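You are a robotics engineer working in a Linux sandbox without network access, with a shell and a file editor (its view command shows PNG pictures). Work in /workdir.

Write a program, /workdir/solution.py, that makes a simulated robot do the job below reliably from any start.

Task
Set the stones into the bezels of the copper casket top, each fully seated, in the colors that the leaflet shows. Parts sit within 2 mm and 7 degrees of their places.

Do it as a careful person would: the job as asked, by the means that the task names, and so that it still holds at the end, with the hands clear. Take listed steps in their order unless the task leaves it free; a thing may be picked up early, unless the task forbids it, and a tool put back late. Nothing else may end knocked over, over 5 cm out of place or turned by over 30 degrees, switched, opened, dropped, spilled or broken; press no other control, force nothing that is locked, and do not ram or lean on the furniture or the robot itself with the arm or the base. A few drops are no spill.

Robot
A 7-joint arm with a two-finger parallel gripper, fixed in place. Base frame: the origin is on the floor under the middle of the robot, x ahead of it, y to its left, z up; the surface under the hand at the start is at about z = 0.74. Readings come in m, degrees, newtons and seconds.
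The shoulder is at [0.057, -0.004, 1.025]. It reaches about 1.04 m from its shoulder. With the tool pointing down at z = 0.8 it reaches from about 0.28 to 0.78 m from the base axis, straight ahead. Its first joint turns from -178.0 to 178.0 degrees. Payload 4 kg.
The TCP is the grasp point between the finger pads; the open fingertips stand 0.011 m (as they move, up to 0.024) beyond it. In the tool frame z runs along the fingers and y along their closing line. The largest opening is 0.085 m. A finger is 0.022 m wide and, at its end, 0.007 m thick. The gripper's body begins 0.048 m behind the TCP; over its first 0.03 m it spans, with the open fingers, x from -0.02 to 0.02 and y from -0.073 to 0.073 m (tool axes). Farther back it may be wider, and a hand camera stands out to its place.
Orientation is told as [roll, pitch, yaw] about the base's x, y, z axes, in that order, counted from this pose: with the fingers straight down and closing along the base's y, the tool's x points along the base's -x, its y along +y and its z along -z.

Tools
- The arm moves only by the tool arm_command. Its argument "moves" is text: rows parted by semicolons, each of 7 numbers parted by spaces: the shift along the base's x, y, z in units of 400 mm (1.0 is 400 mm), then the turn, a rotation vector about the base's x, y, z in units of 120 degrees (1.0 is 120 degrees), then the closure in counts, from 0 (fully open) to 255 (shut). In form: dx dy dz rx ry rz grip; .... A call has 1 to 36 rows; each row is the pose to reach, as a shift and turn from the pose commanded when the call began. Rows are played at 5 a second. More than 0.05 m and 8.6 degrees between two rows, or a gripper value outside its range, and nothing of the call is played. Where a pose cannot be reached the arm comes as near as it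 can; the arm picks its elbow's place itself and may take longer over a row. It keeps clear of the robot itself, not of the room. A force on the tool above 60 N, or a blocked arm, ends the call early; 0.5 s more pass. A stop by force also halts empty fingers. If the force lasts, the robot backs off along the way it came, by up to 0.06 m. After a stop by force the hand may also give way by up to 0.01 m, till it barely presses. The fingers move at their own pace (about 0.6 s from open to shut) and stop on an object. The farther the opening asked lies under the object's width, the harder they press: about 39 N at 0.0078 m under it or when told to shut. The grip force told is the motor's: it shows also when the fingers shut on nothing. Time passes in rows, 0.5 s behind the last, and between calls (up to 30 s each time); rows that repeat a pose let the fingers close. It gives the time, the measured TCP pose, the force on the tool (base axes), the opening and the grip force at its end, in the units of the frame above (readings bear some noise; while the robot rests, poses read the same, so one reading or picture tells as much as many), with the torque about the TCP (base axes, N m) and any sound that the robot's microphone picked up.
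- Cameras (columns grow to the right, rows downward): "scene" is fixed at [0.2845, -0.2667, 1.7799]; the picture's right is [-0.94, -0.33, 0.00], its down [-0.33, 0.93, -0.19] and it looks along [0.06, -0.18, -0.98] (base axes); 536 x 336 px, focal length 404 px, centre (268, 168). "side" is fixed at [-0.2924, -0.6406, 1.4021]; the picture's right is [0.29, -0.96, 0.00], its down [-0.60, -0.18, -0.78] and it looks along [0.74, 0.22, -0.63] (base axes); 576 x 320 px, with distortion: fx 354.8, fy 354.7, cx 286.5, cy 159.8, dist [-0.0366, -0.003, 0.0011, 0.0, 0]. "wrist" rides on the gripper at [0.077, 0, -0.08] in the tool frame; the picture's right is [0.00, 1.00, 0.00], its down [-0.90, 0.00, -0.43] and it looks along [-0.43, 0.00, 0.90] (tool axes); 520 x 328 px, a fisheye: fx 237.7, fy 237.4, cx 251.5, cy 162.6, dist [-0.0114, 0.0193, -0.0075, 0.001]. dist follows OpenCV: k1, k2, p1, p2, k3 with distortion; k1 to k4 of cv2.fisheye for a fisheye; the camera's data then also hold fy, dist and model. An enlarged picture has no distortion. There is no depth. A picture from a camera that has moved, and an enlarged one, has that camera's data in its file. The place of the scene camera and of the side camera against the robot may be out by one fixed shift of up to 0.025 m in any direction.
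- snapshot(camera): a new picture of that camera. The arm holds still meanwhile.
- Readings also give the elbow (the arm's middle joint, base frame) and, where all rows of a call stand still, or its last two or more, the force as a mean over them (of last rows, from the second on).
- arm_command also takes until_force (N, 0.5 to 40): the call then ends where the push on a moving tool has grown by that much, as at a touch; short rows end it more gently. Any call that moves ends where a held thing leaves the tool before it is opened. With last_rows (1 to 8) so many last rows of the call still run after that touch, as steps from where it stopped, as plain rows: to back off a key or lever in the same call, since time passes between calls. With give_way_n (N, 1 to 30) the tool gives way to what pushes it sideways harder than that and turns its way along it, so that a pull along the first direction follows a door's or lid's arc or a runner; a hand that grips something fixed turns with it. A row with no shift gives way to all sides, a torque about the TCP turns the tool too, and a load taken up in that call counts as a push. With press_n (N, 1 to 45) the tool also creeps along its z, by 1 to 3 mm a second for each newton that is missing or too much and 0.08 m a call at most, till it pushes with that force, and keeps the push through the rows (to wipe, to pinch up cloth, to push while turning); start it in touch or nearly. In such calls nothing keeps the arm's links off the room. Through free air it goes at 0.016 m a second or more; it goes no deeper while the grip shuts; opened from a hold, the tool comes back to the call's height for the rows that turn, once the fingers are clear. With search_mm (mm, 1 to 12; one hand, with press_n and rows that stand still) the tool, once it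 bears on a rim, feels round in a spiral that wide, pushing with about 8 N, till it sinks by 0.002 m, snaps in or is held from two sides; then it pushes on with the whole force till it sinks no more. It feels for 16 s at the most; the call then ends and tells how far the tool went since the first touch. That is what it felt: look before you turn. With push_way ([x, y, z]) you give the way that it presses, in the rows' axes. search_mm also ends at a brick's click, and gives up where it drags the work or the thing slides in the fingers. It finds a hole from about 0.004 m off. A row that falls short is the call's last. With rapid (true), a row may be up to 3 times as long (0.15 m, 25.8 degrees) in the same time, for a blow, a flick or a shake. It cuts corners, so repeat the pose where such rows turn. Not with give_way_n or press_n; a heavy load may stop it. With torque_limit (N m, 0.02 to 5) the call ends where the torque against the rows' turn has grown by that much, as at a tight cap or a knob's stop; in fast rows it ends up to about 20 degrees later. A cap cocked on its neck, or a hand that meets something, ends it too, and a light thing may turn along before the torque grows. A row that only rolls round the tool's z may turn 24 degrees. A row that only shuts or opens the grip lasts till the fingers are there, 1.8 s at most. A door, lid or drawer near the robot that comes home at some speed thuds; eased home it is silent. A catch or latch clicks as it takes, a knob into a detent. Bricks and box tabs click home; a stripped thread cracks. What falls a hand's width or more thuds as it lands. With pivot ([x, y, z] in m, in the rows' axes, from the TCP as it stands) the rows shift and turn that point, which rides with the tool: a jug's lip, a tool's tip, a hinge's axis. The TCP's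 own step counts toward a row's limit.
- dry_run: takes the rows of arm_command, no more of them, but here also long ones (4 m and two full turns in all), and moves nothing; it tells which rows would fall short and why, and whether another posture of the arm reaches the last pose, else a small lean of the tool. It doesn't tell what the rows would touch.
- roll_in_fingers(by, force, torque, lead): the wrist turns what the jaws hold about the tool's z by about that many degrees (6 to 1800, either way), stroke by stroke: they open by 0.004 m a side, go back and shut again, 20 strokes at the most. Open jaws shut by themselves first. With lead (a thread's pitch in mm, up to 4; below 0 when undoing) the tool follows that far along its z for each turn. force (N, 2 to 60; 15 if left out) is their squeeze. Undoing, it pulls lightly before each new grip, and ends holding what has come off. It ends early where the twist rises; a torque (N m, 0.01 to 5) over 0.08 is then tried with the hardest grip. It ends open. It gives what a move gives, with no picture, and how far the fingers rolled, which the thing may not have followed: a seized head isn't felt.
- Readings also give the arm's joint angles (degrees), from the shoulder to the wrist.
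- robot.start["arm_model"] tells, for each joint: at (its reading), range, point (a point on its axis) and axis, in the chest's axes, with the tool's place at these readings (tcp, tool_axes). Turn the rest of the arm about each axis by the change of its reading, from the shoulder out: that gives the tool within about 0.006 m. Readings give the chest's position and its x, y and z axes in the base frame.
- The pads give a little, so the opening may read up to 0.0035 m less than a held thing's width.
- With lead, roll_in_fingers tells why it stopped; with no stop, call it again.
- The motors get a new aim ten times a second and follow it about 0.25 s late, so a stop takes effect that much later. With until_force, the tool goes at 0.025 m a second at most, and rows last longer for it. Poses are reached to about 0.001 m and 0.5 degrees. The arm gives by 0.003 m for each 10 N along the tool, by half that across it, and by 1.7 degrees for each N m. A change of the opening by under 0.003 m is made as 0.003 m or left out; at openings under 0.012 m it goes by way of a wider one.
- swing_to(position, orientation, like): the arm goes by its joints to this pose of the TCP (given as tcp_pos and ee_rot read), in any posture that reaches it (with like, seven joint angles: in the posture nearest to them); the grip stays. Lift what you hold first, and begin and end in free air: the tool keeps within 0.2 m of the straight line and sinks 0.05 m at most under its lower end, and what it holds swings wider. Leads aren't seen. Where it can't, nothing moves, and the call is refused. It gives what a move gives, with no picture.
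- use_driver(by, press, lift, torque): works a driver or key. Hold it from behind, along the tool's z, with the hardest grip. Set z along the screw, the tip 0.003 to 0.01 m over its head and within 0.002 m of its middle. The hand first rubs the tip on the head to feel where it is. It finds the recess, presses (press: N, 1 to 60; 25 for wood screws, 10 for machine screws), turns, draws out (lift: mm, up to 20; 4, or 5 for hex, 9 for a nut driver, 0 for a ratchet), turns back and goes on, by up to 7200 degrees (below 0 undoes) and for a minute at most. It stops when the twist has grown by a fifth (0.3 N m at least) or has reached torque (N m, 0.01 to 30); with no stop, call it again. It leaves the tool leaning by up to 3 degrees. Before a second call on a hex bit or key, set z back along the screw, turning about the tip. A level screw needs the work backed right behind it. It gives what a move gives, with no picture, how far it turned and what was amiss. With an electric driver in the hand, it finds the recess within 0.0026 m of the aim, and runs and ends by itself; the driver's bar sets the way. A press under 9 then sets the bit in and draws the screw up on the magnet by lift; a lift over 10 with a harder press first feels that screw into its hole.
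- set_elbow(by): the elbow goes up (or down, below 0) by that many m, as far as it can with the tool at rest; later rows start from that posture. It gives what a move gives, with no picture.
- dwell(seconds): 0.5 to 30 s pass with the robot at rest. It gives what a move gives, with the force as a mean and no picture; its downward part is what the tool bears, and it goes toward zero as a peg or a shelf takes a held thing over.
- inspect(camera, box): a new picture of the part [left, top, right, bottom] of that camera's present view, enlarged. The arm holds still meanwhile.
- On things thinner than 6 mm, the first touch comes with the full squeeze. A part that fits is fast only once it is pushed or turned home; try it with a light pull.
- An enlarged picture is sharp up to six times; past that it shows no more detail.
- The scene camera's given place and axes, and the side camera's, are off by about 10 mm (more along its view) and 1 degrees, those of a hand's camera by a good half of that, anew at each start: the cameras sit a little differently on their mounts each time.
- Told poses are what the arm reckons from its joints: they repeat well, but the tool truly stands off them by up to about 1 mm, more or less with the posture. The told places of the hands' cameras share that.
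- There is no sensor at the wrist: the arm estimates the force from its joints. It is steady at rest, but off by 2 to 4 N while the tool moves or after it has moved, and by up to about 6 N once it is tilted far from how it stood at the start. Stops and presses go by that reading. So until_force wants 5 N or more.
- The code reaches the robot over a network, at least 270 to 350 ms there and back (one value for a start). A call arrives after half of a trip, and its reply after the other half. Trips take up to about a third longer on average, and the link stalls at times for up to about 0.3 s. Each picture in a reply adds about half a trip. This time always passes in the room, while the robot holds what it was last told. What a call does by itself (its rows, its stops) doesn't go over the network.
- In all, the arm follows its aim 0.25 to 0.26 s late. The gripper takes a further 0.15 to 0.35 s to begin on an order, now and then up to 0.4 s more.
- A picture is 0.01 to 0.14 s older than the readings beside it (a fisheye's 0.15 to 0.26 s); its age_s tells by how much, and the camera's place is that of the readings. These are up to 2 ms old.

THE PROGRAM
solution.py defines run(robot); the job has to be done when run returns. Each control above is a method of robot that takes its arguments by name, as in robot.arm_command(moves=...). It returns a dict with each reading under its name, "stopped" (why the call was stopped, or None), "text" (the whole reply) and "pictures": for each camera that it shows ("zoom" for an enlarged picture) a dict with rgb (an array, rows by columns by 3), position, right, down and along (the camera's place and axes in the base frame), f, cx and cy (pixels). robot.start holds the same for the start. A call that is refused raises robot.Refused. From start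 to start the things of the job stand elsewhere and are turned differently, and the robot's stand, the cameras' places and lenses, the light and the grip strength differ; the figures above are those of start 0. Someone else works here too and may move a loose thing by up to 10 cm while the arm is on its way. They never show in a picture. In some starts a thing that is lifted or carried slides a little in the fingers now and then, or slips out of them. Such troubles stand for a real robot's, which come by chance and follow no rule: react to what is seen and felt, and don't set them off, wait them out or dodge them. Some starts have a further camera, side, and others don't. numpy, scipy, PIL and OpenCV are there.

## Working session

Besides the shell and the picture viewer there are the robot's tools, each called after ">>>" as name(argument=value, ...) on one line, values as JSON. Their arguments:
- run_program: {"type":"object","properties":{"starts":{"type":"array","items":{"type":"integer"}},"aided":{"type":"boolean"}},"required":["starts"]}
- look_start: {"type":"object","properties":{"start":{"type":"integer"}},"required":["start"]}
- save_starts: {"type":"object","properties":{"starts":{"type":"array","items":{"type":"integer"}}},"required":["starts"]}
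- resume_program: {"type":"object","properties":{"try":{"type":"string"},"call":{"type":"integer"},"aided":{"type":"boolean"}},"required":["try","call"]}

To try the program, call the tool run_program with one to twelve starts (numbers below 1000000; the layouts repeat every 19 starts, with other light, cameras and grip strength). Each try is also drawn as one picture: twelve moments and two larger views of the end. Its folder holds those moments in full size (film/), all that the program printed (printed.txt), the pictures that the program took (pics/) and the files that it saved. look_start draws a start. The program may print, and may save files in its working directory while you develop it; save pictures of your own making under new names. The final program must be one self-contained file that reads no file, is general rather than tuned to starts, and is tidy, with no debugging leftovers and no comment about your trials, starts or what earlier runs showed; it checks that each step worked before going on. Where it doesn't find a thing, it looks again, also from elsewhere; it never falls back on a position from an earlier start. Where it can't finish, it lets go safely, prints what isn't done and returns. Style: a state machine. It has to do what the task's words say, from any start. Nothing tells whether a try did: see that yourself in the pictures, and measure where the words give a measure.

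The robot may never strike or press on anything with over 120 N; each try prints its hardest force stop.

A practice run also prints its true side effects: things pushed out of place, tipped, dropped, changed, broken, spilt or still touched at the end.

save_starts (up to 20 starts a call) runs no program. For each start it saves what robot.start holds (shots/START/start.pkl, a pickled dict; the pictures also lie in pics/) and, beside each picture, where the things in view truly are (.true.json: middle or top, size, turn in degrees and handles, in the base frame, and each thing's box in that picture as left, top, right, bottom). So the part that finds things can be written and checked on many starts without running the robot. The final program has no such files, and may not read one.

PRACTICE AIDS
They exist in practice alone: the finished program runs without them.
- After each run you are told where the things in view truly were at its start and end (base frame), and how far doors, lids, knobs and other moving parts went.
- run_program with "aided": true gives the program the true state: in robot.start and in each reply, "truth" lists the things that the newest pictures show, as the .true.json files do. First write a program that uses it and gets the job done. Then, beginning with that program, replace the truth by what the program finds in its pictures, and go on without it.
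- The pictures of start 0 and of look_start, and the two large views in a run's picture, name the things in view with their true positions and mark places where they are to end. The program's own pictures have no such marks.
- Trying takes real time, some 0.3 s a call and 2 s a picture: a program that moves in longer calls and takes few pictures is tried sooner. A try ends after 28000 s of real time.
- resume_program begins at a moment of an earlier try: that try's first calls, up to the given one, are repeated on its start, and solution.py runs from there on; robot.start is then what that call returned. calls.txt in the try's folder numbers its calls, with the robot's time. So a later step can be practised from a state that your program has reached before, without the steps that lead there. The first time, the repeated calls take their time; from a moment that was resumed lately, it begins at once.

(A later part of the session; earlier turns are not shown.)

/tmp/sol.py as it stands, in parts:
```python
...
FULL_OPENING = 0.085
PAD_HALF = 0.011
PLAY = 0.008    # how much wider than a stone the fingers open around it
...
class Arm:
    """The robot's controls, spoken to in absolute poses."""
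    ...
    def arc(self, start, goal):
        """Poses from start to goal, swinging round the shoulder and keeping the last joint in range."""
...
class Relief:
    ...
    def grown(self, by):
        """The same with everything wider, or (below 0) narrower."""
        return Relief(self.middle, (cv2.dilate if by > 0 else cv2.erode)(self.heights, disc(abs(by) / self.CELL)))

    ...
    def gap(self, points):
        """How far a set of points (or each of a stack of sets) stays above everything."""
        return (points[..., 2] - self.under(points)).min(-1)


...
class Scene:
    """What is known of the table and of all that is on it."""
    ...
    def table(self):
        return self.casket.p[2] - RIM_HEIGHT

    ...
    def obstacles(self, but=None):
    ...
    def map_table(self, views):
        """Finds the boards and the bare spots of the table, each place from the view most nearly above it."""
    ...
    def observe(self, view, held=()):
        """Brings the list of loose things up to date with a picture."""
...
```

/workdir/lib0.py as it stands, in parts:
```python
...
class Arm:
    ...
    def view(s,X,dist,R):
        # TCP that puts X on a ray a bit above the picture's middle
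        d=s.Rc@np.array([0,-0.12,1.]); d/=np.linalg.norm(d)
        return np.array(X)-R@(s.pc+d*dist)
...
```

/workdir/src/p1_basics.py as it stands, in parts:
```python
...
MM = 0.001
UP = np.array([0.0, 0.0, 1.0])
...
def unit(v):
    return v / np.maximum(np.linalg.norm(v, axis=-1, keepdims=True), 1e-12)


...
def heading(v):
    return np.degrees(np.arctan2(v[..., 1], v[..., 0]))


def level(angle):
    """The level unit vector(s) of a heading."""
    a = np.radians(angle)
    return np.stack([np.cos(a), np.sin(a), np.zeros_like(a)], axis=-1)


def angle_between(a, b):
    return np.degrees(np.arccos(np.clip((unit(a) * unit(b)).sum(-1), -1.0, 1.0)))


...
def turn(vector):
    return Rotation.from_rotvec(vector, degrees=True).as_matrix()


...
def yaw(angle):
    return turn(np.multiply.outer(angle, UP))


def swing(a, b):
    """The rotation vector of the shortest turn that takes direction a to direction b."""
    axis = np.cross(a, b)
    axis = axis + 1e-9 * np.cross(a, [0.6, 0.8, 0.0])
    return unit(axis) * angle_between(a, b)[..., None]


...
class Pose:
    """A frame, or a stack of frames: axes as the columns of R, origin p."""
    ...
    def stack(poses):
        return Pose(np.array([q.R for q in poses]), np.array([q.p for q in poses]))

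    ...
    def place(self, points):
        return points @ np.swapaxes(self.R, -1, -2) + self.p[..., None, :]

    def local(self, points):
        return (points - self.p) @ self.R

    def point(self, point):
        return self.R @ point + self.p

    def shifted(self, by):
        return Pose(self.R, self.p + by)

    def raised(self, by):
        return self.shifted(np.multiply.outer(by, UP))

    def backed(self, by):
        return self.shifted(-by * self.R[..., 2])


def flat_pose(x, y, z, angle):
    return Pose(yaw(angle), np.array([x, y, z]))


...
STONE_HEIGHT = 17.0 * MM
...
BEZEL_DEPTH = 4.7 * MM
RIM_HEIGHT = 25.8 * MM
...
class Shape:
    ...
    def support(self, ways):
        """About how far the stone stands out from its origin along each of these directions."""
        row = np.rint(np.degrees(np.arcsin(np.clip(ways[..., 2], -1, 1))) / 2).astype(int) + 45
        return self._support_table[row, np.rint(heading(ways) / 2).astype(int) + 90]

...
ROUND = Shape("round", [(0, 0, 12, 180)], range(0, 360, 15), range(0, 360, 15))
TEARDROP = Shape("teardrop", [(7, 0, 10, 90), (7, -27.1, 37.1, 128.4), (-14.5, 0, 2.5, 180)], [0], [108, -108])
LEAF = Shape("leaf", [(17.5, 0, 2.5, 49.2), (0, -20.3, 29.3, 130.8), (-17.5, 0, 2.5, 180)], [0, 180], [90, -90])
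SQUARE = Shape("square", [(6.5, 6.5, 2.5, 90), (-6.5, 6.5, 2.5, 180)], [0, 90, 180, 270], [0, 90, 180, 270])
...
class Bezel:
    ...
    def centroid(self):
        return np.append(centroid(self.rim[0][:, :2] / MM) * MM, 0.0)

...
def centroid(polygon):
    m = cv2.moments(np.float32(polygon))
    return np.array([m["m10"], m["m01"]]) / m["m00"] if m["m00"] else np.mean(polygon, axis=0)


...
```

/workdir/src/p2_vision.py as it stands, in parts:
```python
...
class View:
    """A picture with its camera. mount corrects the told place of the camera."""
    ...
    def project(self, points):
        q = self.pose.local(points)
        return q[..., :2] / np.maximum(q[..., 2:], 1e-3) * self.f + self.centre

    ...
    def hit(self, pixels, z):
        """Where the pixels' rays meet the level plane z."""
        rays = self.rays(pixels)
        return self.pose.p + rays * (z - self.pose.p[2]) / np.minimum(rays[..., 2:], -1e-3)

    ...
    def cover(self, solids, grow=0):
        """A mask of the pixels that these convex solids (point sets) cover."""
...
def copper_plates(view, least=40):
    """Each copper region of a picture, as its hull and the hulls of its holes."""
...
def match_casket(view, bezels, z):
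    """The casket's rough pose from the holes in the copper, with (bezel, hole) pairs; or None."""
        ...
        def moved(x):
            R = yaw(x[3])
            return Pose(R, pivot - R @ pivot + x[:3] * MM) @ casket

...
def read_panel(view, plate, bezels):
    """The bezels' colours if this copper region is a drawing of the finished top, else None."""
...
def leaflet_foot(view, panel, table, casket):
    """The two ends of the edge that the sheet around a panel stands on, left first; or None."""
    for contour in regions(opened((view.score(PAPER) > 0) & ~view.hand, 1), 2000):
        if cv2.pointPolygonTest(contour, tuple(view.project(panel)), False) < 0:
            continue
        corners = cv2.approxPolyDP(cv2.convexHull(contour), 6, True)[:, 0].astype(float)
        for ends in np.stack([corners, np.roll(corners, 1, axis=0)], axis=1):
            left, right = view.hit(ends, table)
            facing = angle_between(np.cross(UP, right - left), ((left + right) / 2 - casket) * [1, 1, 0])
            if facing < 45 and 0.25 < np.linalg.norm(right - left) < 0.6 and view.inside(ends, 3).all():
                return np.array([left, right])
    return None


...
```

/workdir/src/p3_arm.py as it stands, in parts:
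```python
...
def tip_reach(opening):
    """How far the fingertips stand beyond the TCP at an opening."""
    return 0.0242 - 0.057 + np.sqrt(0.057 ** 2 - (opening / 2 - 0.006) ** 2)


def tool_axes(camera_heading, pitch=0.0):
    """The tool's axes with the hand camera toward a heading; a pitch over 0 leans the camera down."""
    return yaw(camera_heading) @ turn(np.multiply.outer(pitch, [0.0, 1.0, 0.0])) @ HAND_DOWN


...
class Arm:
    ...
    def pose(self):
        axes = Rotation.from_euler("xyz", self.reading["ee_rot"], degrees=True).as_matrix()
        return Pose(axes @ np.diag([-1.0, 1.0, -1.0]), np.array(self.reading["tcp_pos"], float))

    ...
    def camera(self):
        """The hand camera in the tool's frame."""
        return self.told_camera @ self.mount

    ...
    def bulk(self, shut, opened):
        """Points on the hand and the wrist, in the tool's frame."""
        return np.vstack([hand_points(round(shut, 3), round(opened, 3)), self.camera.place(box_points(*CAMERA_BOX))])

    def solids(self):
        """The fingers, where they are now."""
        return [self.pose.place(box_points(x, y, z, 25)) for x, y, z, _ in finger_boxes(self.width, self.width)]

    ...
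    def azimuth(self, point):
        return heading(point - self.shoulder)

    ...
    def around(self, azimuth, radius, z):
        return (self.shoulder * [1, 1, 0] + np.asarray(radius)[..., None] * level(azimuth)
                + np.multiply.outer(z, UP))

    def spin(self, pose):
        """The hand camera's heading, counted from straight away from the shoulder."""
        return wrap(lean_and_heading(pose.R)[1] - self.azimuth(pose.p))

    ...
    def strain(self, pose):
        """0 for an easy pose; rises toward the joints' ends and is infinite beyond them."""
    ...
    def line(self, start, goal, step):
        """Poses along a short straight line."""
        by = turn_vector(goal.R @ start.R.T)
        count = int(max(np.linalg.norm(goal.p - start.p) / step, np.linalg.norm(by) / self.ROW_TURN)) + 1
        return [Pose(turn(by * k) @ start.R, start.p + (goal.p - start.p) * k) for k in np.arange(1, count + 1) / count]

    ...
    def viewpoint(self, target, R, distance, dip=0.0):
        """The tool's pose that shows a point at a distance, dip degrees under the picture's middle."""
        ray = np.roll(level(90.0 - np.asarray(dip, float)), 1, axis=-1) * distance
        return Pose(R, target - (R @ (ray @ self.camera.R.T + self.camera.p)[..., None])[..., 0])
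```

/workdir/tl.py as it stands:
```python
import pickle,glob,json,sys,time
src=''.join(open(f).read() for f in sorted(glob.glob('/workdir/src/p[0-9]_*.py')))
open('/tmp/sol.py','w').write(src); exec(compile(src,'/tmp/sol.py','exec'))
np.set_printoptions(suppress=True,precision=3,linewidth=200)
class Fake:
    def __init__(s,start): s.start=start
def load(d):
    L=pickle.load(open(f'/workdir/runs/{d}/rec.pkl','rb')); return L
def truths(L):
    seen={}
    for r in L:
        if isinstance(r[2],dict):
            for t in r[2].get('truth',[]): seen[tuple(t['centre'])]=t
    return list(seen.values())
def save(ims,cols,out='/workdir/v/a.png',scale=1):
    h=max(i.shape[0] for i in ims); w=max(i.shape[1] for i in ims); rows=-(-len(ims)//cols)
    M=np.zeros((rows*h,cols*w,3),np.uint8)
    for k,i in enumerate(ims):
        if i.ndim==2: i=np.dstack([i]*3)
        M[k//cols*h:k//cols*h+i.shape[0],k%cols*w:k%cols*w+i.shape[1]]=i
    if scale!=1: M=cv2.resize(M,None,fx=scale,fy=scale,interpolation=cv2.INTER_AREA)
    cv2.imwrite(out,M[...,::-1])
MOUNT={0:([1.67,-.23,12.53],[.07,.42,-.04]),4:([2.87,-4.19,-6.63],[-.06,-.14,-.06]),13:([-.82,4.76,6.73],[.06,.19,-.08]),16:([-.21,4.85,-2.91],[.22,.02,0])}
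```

```bash
cd /workdir && sed -i 's/^LEAFLET_HEIGHT = .*/LEAFLET_HEIGHT = 0.275/; s/^LEAFLET_LEAN = .*/LEAFLET_LEAN = 25.0/' src/p1_basics.py && python3 - <<'E'
s=open('/workdir/src/p2_vision.py').read()
s=s.replace('''        if cv2.pointPolygonTest(contour, tuple(view.project(panel)), False) < 0:
            continue
        corners = cv2.approxPolyDP(cv2.convexHull(contour), 6, True)''','''        sheet = cv2.convexHull(contour)
        if cv2.pointPolygonTest(sheet, tuple(view.project(panel)), False) < 0:
            continue
        corners = cv2.approxPolyDP(sheet, 6, True)''')
open('/workdir/src/p2_vision.py','w').write(s)
E
cat > src/p5_plan.py <<'E'

# ---------------------------------------------------------------- planning

APPROACH = 0.035    # how far the hand stands off before it closes in on a stone
HOVER = 0.025       # how far over its seat a stone is held for a last look


@dataclass(eq=False)
class Grasps:
    """Ways to hold a stone (or one of them), with the tool's poses in the stone's frame."""
    tool: Pose
    width: np.ndarray
    firm: np.ndarray      # the stone won't turn as the fingers shut
    square: np.ndarray    # held across its width and from above, as it goes into a bezel
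    family: np.ndarray    # the same for grasps that differ only by a small shift
    cost: np.ndarray

    def __getitem__(self, index):
        return Grasps(*(values[index] for values in vars(self).values()))


@dataclass(eq=False)
class Plan:
    """A grasp, and where it takes the stone: into a bezel or, without one, onto the table."""
    grasp: Grasps
    goal: Pose
    bezel: Bezel
    cost: float


def pinches(shape, axis, down):
    """All grasps that close along an axis. Both directions are in the stone's frame."""
    reach = shape.skin @ axis
    contacts = [shape.skin[reach > reach.max() - 0.2 * MM], shape.skin[reach < reach.min() + 0.2 * MM]]
    ends = np.array([c.mean(0) for c in contacts])
    width, skew = np.ptp(reach), angle_between(ends[0] - ends[1], axis)
    upright = abs(axis[2]) < 0.05
    straight = -UP if upright else down
    pitch, side, depth, shift = np.array(list(product(
        np.arange(-180, 180, 7.5), (1, -1), np.array([-1, 0.5, 2, 4, 6, 8]) * MM,
        np.array([-8, -5, -2.5, 0, 2.5, 5, 8]) * MM))).T
    z = turn(np.outer(pitch, axis)) @ unit(straight - axis * (straight @ axis))
    y = np.outer(side, axis)
    x = np.cross(y, z)
    # How much of each line of contact lies well within the pad.
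    margins = [np.minimum(PAD_HALF - np.abs(x @ (c - ends.mean(0)).T - shift[:, None]),
                          depth[:, None] - z @ (c - ends.mean(0)).T) for c in contacts]
    hold = np.min([np.clip(margin / (2.5 * MM), 0, 1).mean(1) for margin in margins], axis=0)
    lean = angle_between(z, down)
    extra_width = (width - 2 * shape.half[1]) / 0.02
    cost = 2 * (1 - hold) + lean / 90 + skew / 20 + abs(extra_width) + np.abs(shift) / 0.02
    tool = Pose(np.stack([x, y, z], axis=-1), ends.mean(0) + z * (depth - tip_reach(width))[:, None] + x * shift[:, None])
    square = (upright and extra_width < 0.01 and skew < 5) & (np.abs(pitch) < 16)
    grasps = Grasps(tool, np.full(len(z), width), np.full(len(z), skew < 13), square, pitch * side + 1000 * side, cost)
    return grasps[(lean < 63) & (hold > 0.25)]


def drop_height(shape, tool, width, down):
    """How far the stone hangs over level ground that the fingers touch. down is in the stone's frame."""
    along = (down[..., None, :] @ tool.R)[..., 0, :]
    fingers = (tool.p * down).sum(-1) + tip_reach(width) * along[..., 2] + PAD_HALF * np.abs(along[..., 0])
    return fingers - shape.support(down)


def landing_cost(shape, down, down_before, firm):
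    """What it costs to let a stone go with this side down: above all the regrasps still to come."""
    off_base = angle_between(down, -UP)
    off_level = np.degrees(np.abs(np.arcsin(np.clip(down[..., 2], -1, 1))))
    off_flank = np.degrees(np.arccos(np.clip((down @ shape.flanks.T).max(-1), -1, 1)))
    turned = angle_between(down, down_before)
    cost = np.min([np.where(off_base < 26, 10 + off_base / 10, np.inf),
                   np.where((off_level < 12) & (off_flank < 25), 20 + off_level / 5, np.inf),
                   np.where(turned < 9, 30.0, np.inf)], axis=0)
    return np.where(firm | (turned < 20), cost, np.inf)


class Planner:
    """Plans in the scene as it is now, leaving out the stone that is to be moved."""
    PITCHES = np.arange(-60.0, 43.0, 3.75)
    MARGINS = {1.0 * MM: np.inf, 2.5 * MM: 2.5, 5 * MM: 1.0, 10 * MM: 0.4}    # and the cost of not keeping each

    def __init__(self, arm, scene, stone=None):
        self.arm, self.scene = arm, scene
        self.relief = scene.obstacles(but=stone)

    @cached_property
    def reliefs(self):
        return [self.relief.grown(margin) for margin in self.MARGINS]

    def crowding(self, poses, points):
        """For each pose of these points: 0 with room to spare, infinite if they would touch something."""
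        cost = np.zeros(len(poses.p))
        for first in range(0, len(cost), 400):
            placed = poses[first:first + 400].place(points)
            open_cases = np.arange(len(placed))
            for relief, price in reversed(list(zip(self.reliefs, self.MARGINS.values()))):
                open_cases = open_cases[relief.gap(placed[open_cases]) < 0.9 * MM]
                cost[first + open_cases] = price
        return cost

    def effort(self, poses, width):
        """Strain and crowding of the hand around a stone of that width."""
        cost = 2 * self.arm.strain(poses)
        points = self.arm.bulk(width, width + PLAY)
        tips = points[points[:, 2] > points[:, 2].max() - 0.1 * MM]
        hopeful = np.isfinite(cost) & (self.relief.gap(poses.place(tips[::3])) > 0.9 * MM)
        cost[~hopeful] = np.inf
        cost[hopeful] += self.crowding(poses[hopeful], points)
        return cost

    def fits(self, pose, width):
        return np.isfinite(self.effort(Pose.stack([pose]), width)[0])

    # --- routes

    def route(self, start, goal, cargo=()):
        """Poses that take the hand up, over everything, and down to the goal; or None."""
        points = np.vstack([self.arm.bulk(0.018, max(self.arm.opening, 0.05)), *cargo])
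        tallest = self.scene.table + RIM_HEIGHT - BEZEL_DEPTH + STONE_HEIGHT

        def drawn_in(pose, by):
            radius = self.arm.radius(pose.p)
            return Pose(pose.R, self.arm.around(self.arm.azimuth(pose.p), min(radius, max(radius - by, 0.55)), pose.p[2]))

        for pull in (0.0, 0.08, 0.16, 0.3):
            stops = [start, drawn_in(start, pull), drawn_in(goal, pull), goal] if pull else [start, goal]
            path = Pose.stack([start] + [q for a, b in zip(stops, stops[1:]) for q in self.arm.arc(a, b)])
            placed = path.place(points)
            lack = 0.007 - np.minimum(self.reliefs[-1].gap(placed), placed[..., 2].min(-1) - tallest)
            cruise = (path.p[:, 2] + lack)[lack > 0].max(initial=-np.inf)
            path = path.raised(np.maximum(cruise - path.p[:, 2], 0))
            if lack.max() < 0.09 and np.isfinite(self.arm.strain(path[1:])).all():
                rise = self.arm.line(start, path[0], 0.02) + [path[0]] if cruise > start.p[2] + 2 * MM else []
                sink = [path[-1]] + self.arm.line(path[-1], goal, 0.02) if cruise > goal.p[2] else []
                return rise + list(path[1:]) + sink
        return None

    def viewpoints(self, target, used=(), distance=0.18):
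        """Poses from which the hand camera sees a stone clearly, best first: steeply from above,
        or else from a direction well apart from those used."""
        offset, pitch, dip = np.array(list(product(
            np.arange(-150.0, 151.0, 30.0), (-45.0, -35.0, -22.0, -10.0, 0.0, 12.0), (-24.0, -14.0, -4.0, 5.0)))).T
        poses = self.arm.viewpoint(target, tool_axes(self.arm.azimuth(target) + offset, pitch), distance, dip)
        eyes = poses.point(self.arm.camera.p)
        slant = angle_between(eyes - target, UP)
        cost = 2 * self.arm.strain(poses) + np.abs(offset - self.arm.spin(self.arm.pose)) / 150 + np.abs(pitch) / 60
        if len(used):
            apart = np.min([angle_between(eyes - target, eye - target) for eye in used], axis=0)
            cost += np.maximum(38 - apart, 0) / 8 + np.abs(slant - 38) / 12
        else:
            cost += np.maximum(slant - 6, 0) / 8
        foot = target + 8 * MM * level(np.arange(0.0, 360.0, 45.0)) - 6 * MM * UP
        sight_lines = foot[:, None] + (eyes[:, None, None] - foot[:, None]) * np.geomspace(0.02, 1, 24)[:, None]
        cost += 8 * (self.relief.gap(sight_lines) < 0).mean(1)
        cost[self.reliefs[-1].gap(poses.place(self.arm.bulk(0.05, FULL_OPENING))) < 0.012] = np.inf
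        return [poses[k] for k in np.argsort(cost)[:12] if np.isfinite(cost[k])]

    # --- taking a stone to its bezel, or to where it is easier to take

    def grasps(self, shape, pose):
        """All grasps that the hand can make on a stone where it lies."""
        down = -pose.R[2]
        first = unit(np.cross(UP, down)) if abs(down[2]) < 0.995 else np.array([0.0, 1.0, 0.0])
        axes = list(turn(np.outer(np.arange(0.0, 180.0, 15.0), down)) @ first)
        axes += [axis for axis in np.eye(3)[:2] if np.abs(np.array(axes) @ axis).max() < 0.9999]
        found = []
        for number, axis in enumerate(axes):
            grasps = pinches(shape, axis, down)
            if len(grasps.cost):
                grasps.cost += self.effort(pose @ grasps.tool, grasps.width[0])
                grasps.family += 10000 * number
                found.append(grasps[np.isfinite(grasps.cost)])
        return [grasps for grasps in found if len(grasps.cost)]

    def settings(self, shape, grasps, bezels):
        """Plans that take the stone straight into one of these bezels."""
        plans = []
        for group in grasps:
            group = group[group.square]
            group = group[drop_height(shape, group.tool, group.width, -UP) < -BEZEL_DEPTH - 0.9 * MM]
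            group = group[np.argsort(group.cost)[:6 if shape is ROUND else 24]]
            for bezel, angle in product(bezels if len(group.cost) else [], shape.turns[::2 if shape is ROUND else 1]):
                seat = self.scene.seat(bezel) @ flat_pose(0, 0, 0, angle)
                if self.relief.gap(seat.place(shape.vertices * [1, 1, 0])) < -BEZEL_DEPTH - 5 * MM:
                    continue
                hands = seat @ group.tool
                cost = group.cost + self.effort(hands, group.width[0]) + np.abs(self.arm.spin(hands)) / 400
                if np.isfinite(cost.min()):
                    plans.append(Plan(group[cost.argmin()], seat, bezel, cost.min()))
        return sorted(plans, key=lambda plan: plan.cost)

    def put_downs(self, shape, pose, grasps):
        """Plans that put the stone on a bare spot, turned as far toward upright as can be; best first."""
        downs = np.swapaxes(tool_axes(0.0, self.PITCHES), 1, 2) @ -UP
        options = []
        for group in grasps:
            down = np.swapaxes(group.tool.R @ downs.T, 1, 2)
            drop = np.maximum(drop_height(shape, group.tool[:, None], group.width[:, None], down), 0)
            cost = (group.cost[:, None] + landing_cost(shape, down, -pose.R[2], group.firm[:, None])
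                    + np.where(drop < 0.011, drop / 0.004, np.inf)
                    + np.abs(self.PITCHES) / 90 + np.maximum(self.PITCHES - 30, 0) / 10)
            for family in np.unique(group.family):
                own = np.where(group.family[:, None] == family, cost, np.inf)
                k, pitch = np.unravel_index(own.argmin(), own.shape)
                if np.isfinite(own[k, pitch]):
                    options.append((own[k, pitch], group[k], self.PITCHES[pitch]))
        options.sort(key=lambda option: option[0])
        for first in range(0, min(len(options), 60), 6):
            plans = [self._placed(shape, pose.p, *option) for option in options[first:first + 6]]
            yield from sorted((plan for plan in plans if np.isfinite(plan.cost)), key=lambda plan: plan.cost)

    def _placed(self, shape, source, cost, grasp, pitch):
        """The best spot and heading for letting a stone go at a pitch of the tool."""
        spots, room = self.scene.spots, self.scene.spot_room
        for thing in self.scene.things:
            room = np.minimum(room, np.linalg.norm((spots - thing.centre)[:, :2], axis=1) - 0.015)
        usable = (room > 0.04) & (self.arm.radius(spots) > 0.33) & (self.arm.radius(spots) < 0.66)
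        if not usable.any():
            return Plan(grasp, None, None, np.inf)
        headings = np.arange(0.0, 360.0, 15.0)
        spots, room = (np.repeat(values[usable], len(headings), axis=0) for values in (spots, room))
        R = tool_axes(np.tile(headings, usable.sum()), pitch) @ grasp.tool.R.T
        down = -R[0, 2]
        height = shape.support(down) + max(drop_height(shape, grasp.tool, grasp.width, down), 0) + 1.1 * MM
        stones = Pose(R, (spots - R @ shape.middle) * [1, 1, 0] + UP * (self.scene.table + height))
        hands, next_hands = stones @ grasp.tool, self._next_hands(shape, stones)
        merit = np.max if shape is TEARDROP and down[2] < -0.8 else np.min
        costs = np.maximum(0.09 - room, 0) * 25 + np.linalg.norm(spots - source, axis=1) * 1.5
        rough = costs + 2 * self.arm.strain(hands) + 2 * merit([self.arm.strain(q) for q in next_hands], axis=0)
        best = np.argsort(rough)[:60]
        costs = (costs[best] + self.effort(hands[best], grasp.width)
                 + np.minimum(merit([self.effort(q[best], grasp.width) for q in next_hands], axis=0), 12))
        return Plan(grasp, stones[best[costs.argmin()]], None, cost + costs.min())

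    def _next_hands(self, shape, stones):
        """Where the hand would go to take these stones up again, once they have come to rest."""
        up = stones.R[..., 2]
        if up[0, 2] > 0.8:
            ways = [tool_axes(heading(stones.R[..., 0]) + angle) for angle in (0, 180)]
        elif up[0, 2] > -0.9:
            ways = [tool_axes(heading(-up), -52.0)]
        else:
            ways = [tool_axes(heading(stones.R[..., 0]) + angle, -52.0) for angle in (90, -90)]
        middle = stones.point(shape.middle) * [1, 1, 0] + UP * (self.scene.table + 0.013)
        return [Pose(R, middle).backed(tip_reach(0.02) - 2 * MM) for R in ways]

    def plans(self, shape, pose, bezels):
        """Everything that could be done with a stone, best first."""
        grasps = self.grasps(shape, pose)
        settings = self.settings(shape, grasps, bezels)
        yield from [plan for plan in settings if plan.cost < 9][:5]
        yield from self.put_downs(shape, pose, grasps)

    def whole_way(self, shape, pose, plan):
        """The poses of a plan, from where the hand is to where it lets go; or None."""
        grasp, release = pose @ plan.grasp.tool, plan.goal @ plan.grasp.tool
        cargo = [plan.grasp.tool.local(shape.vertices[::7])]
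        there = self.route(self.arm.pose, grasp.backed(APPROACH))
        onward = self.route(grasp, release.raised(HOVER), cargo)
        if there is None or onward is None or not self.fits(grasp.backed(APPROACH), plan.grasp.width):
            return None
        return there + [grasp] * 2 + onward + [release] * 2

E
cat > t2.py <<'E'
exec(open('tl.py').read())
SH={'yellow':ROUND,'purple':TEARDROP,'green':LEAF,'red':SQUARE,'blue':SQUARE}
def scene_of(s):
    L=load(f'007_start{s}'); a=Arm(Fake(L[0][2])); a.mount=Pose(turn(MOUNT[s][1]),np.array(MOUNT[s][0])*MM); V=[]
    for r in L:
        if r[0]=='arm_command': a.reading=r[2]
        if r[0]=='inspect': v=View(r[2]['pictures']['zoom'],a.mount); v.hand=v.cover(a.solids(),2); V.append(v)
    sc=Scene(); sc.casket=match_casket(V[0],sc.bezels,0.7658)[0]
    for v in (V[0],V[5]):
        for pl,holes in copper_plates(v,8):
            c=read_panel(v,pl,sc.bezels)
            if c and sc.leaflet is None:
                sc.leaflet=leaflet_foot(v,v.hit(centroid(pl),0.8),sc.table,sc.casket.p)
                for b,x in zip(sc.bezels,c): b.colour=x
    sc.map_table(V[:5])
    for v in V[:5]: sc.observe(v)
    return a,sc,truths(L)
def rest(sh,g,ang,xy,z):
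    R=yaw(ang)@turn(swing(g,-UP)); P=Pose(R,np.r_[xy,0.]); P=P.shifted(-R@sh.middle*[1,1,0]); return P.raised(z-P.place(sh.vertices)[:,2].min())
def settle(sh,P,z):
    g=-P.R[2]; c=np.vstack([-UP,UP,sh.flanks,[.719,0,.695],[-.719,0,.695],[0,.719,.695],[0,-.719,.695]][:(None if sh is SQUARE else 3)]); n=c[np.argmax(c@g)]
    R=turn(swing(P.R@n,-UP))@P.R; Q=Pose(R,P.point(sh.middle)-R@sh.middle); return Q.raised(z-Q.place(sh.vertices)[:,2].min())
def solve(a,sc,th,sh,P,show=True):
    out=[]
    for step in range(5):
        t=time.time(); pl=Planner(a,sc,th); got=None
        for n,p in enumerate(pl.plans(sh,P,[b for b in sc.bezels if b.colour==th.colour])):
            if pl.whole_way(sh,P,p) is not None: got=p; break
        if got is None: out.append('NONE'); break
        G=P@got.grasp.tool; H=got.goal@got.grasp.tool
        sg=lambda Q: angle_between(Q.R[:,2],-UP)*(-1 if Q.R[2,0]>0 else 1)
        out.append('[%d %.1fs c%.1f w%.0f pick %.0f/%.0f %s]'%(n,time.time()-t,got.cost,got.grasp.width*1000,sg(G),a.spin(G),'SET' if got.bezel else 'put %.0f/%.0f r%.2f tilt %.0f drop %.1f'%(sg(H),a.spin(H),a.radius(H.p),angle_between(got.goal.R[:,2],UP),(got.goal.place(sh.vertices)[:,2].min()-sc.table)*1000)))
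        if got.bezel: break
        P=settle(sh,got.goal,sc.table)
    return out
if __name__=='__main__':
  for s in (13,):
    a,sc,T=scene_of(s)
    for th in sc.things:
        if not th.colour: continue
        t=min(T,key=lambda t:np.linalg.norm(t['centre']-th.centre)); sh=SH[th.colour]; z=0.749 if t['centre'][2]>0.755 else 0.74
        g={0:-UP,90:sh.flanks[0],180:UP,134:np.array([0,.719,.695])}.get(t['tilt'],-UP)
        print(s,th.colour,'r%.2f'%a.radius(th.centre),t['tilt'],*solve(a,sc,th,sh,rest(sh,g,t['yaw'],t['centre'][:2],z)))
E
python3 t2.py
```

```text
13 yellow r0.57 0 [0 0.7s c1.1 w24 pick 0/-26 SET]
13 purple r0.75 0 [0 0.2s c1.8 w20 pick -15/16 SET]
13 green r0.61 0 [0 0.3s c1.3 w18 pick 0/25 SET]
13 green r0.69 0 [0 0.4s c4.1 w18 pick 8/-110 SET]
13 blue r0.67 180 [0 0.8s c27.2 w18 pick 38/104 put -53/-92 r0.62 tilt 90 drop 1.1] [0 0.8s c13.0 w18 pick 30/-89 put -60/-0 r0.60 tilt 0 drop 1.3] [0 0.5s c1.1 w18 pick 0/90 SET]
13 red r0.65 0 [0 0.7s c1.1 w18 pick 0/-6 SET]
13 purple r0.42 0 [0 0.5s c2.3 w20 pick 0/42 SET]
13 purple r0.79 90 [0 0.3s c23.6 w35 pick -30/-34 put -30/80 r0.63 tilt 90 drop 1.1] [0 0.4s c15.4 w35 pick 15/79 put -60/5 r0.61 tilt 21 drop 1.5] [0 0.4s c1.1 w20 pick 0/-101 SET]
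13 green r0.45 0 [0 0.6s c11.8 w40 pick 0/-36 put 0/-85 r0.52 tilt 0 drop 1.1] [0 0.3s c1.3 w18 pick 0/5 SET]
13 red r0.68 134 [0 0.8s c20.5 w18 pick 52/-157 put -60/5 r0.60 tilt 23 drop 5.7] [0 0.5s c1.1 w18 pick -0/94 SET]
13 purple r0.45 0 [0 0.4s c1.2 w20 pick 0/20 SET]
13 purple r0.73 0 [0 0.4s c11.9 w34 pick -8/4 put -8/18 r0.65 tilt 0 drop 1.1] [0 0.4s c1.1 w20 pick 0/-72 SET]
13 green r0.38 0 [0 0.3s c1.3 w18 pick 0/88 SET]
13 blue r0.46 0 [0 0.5s c1.1 w18 pick 0/39 SET]
```

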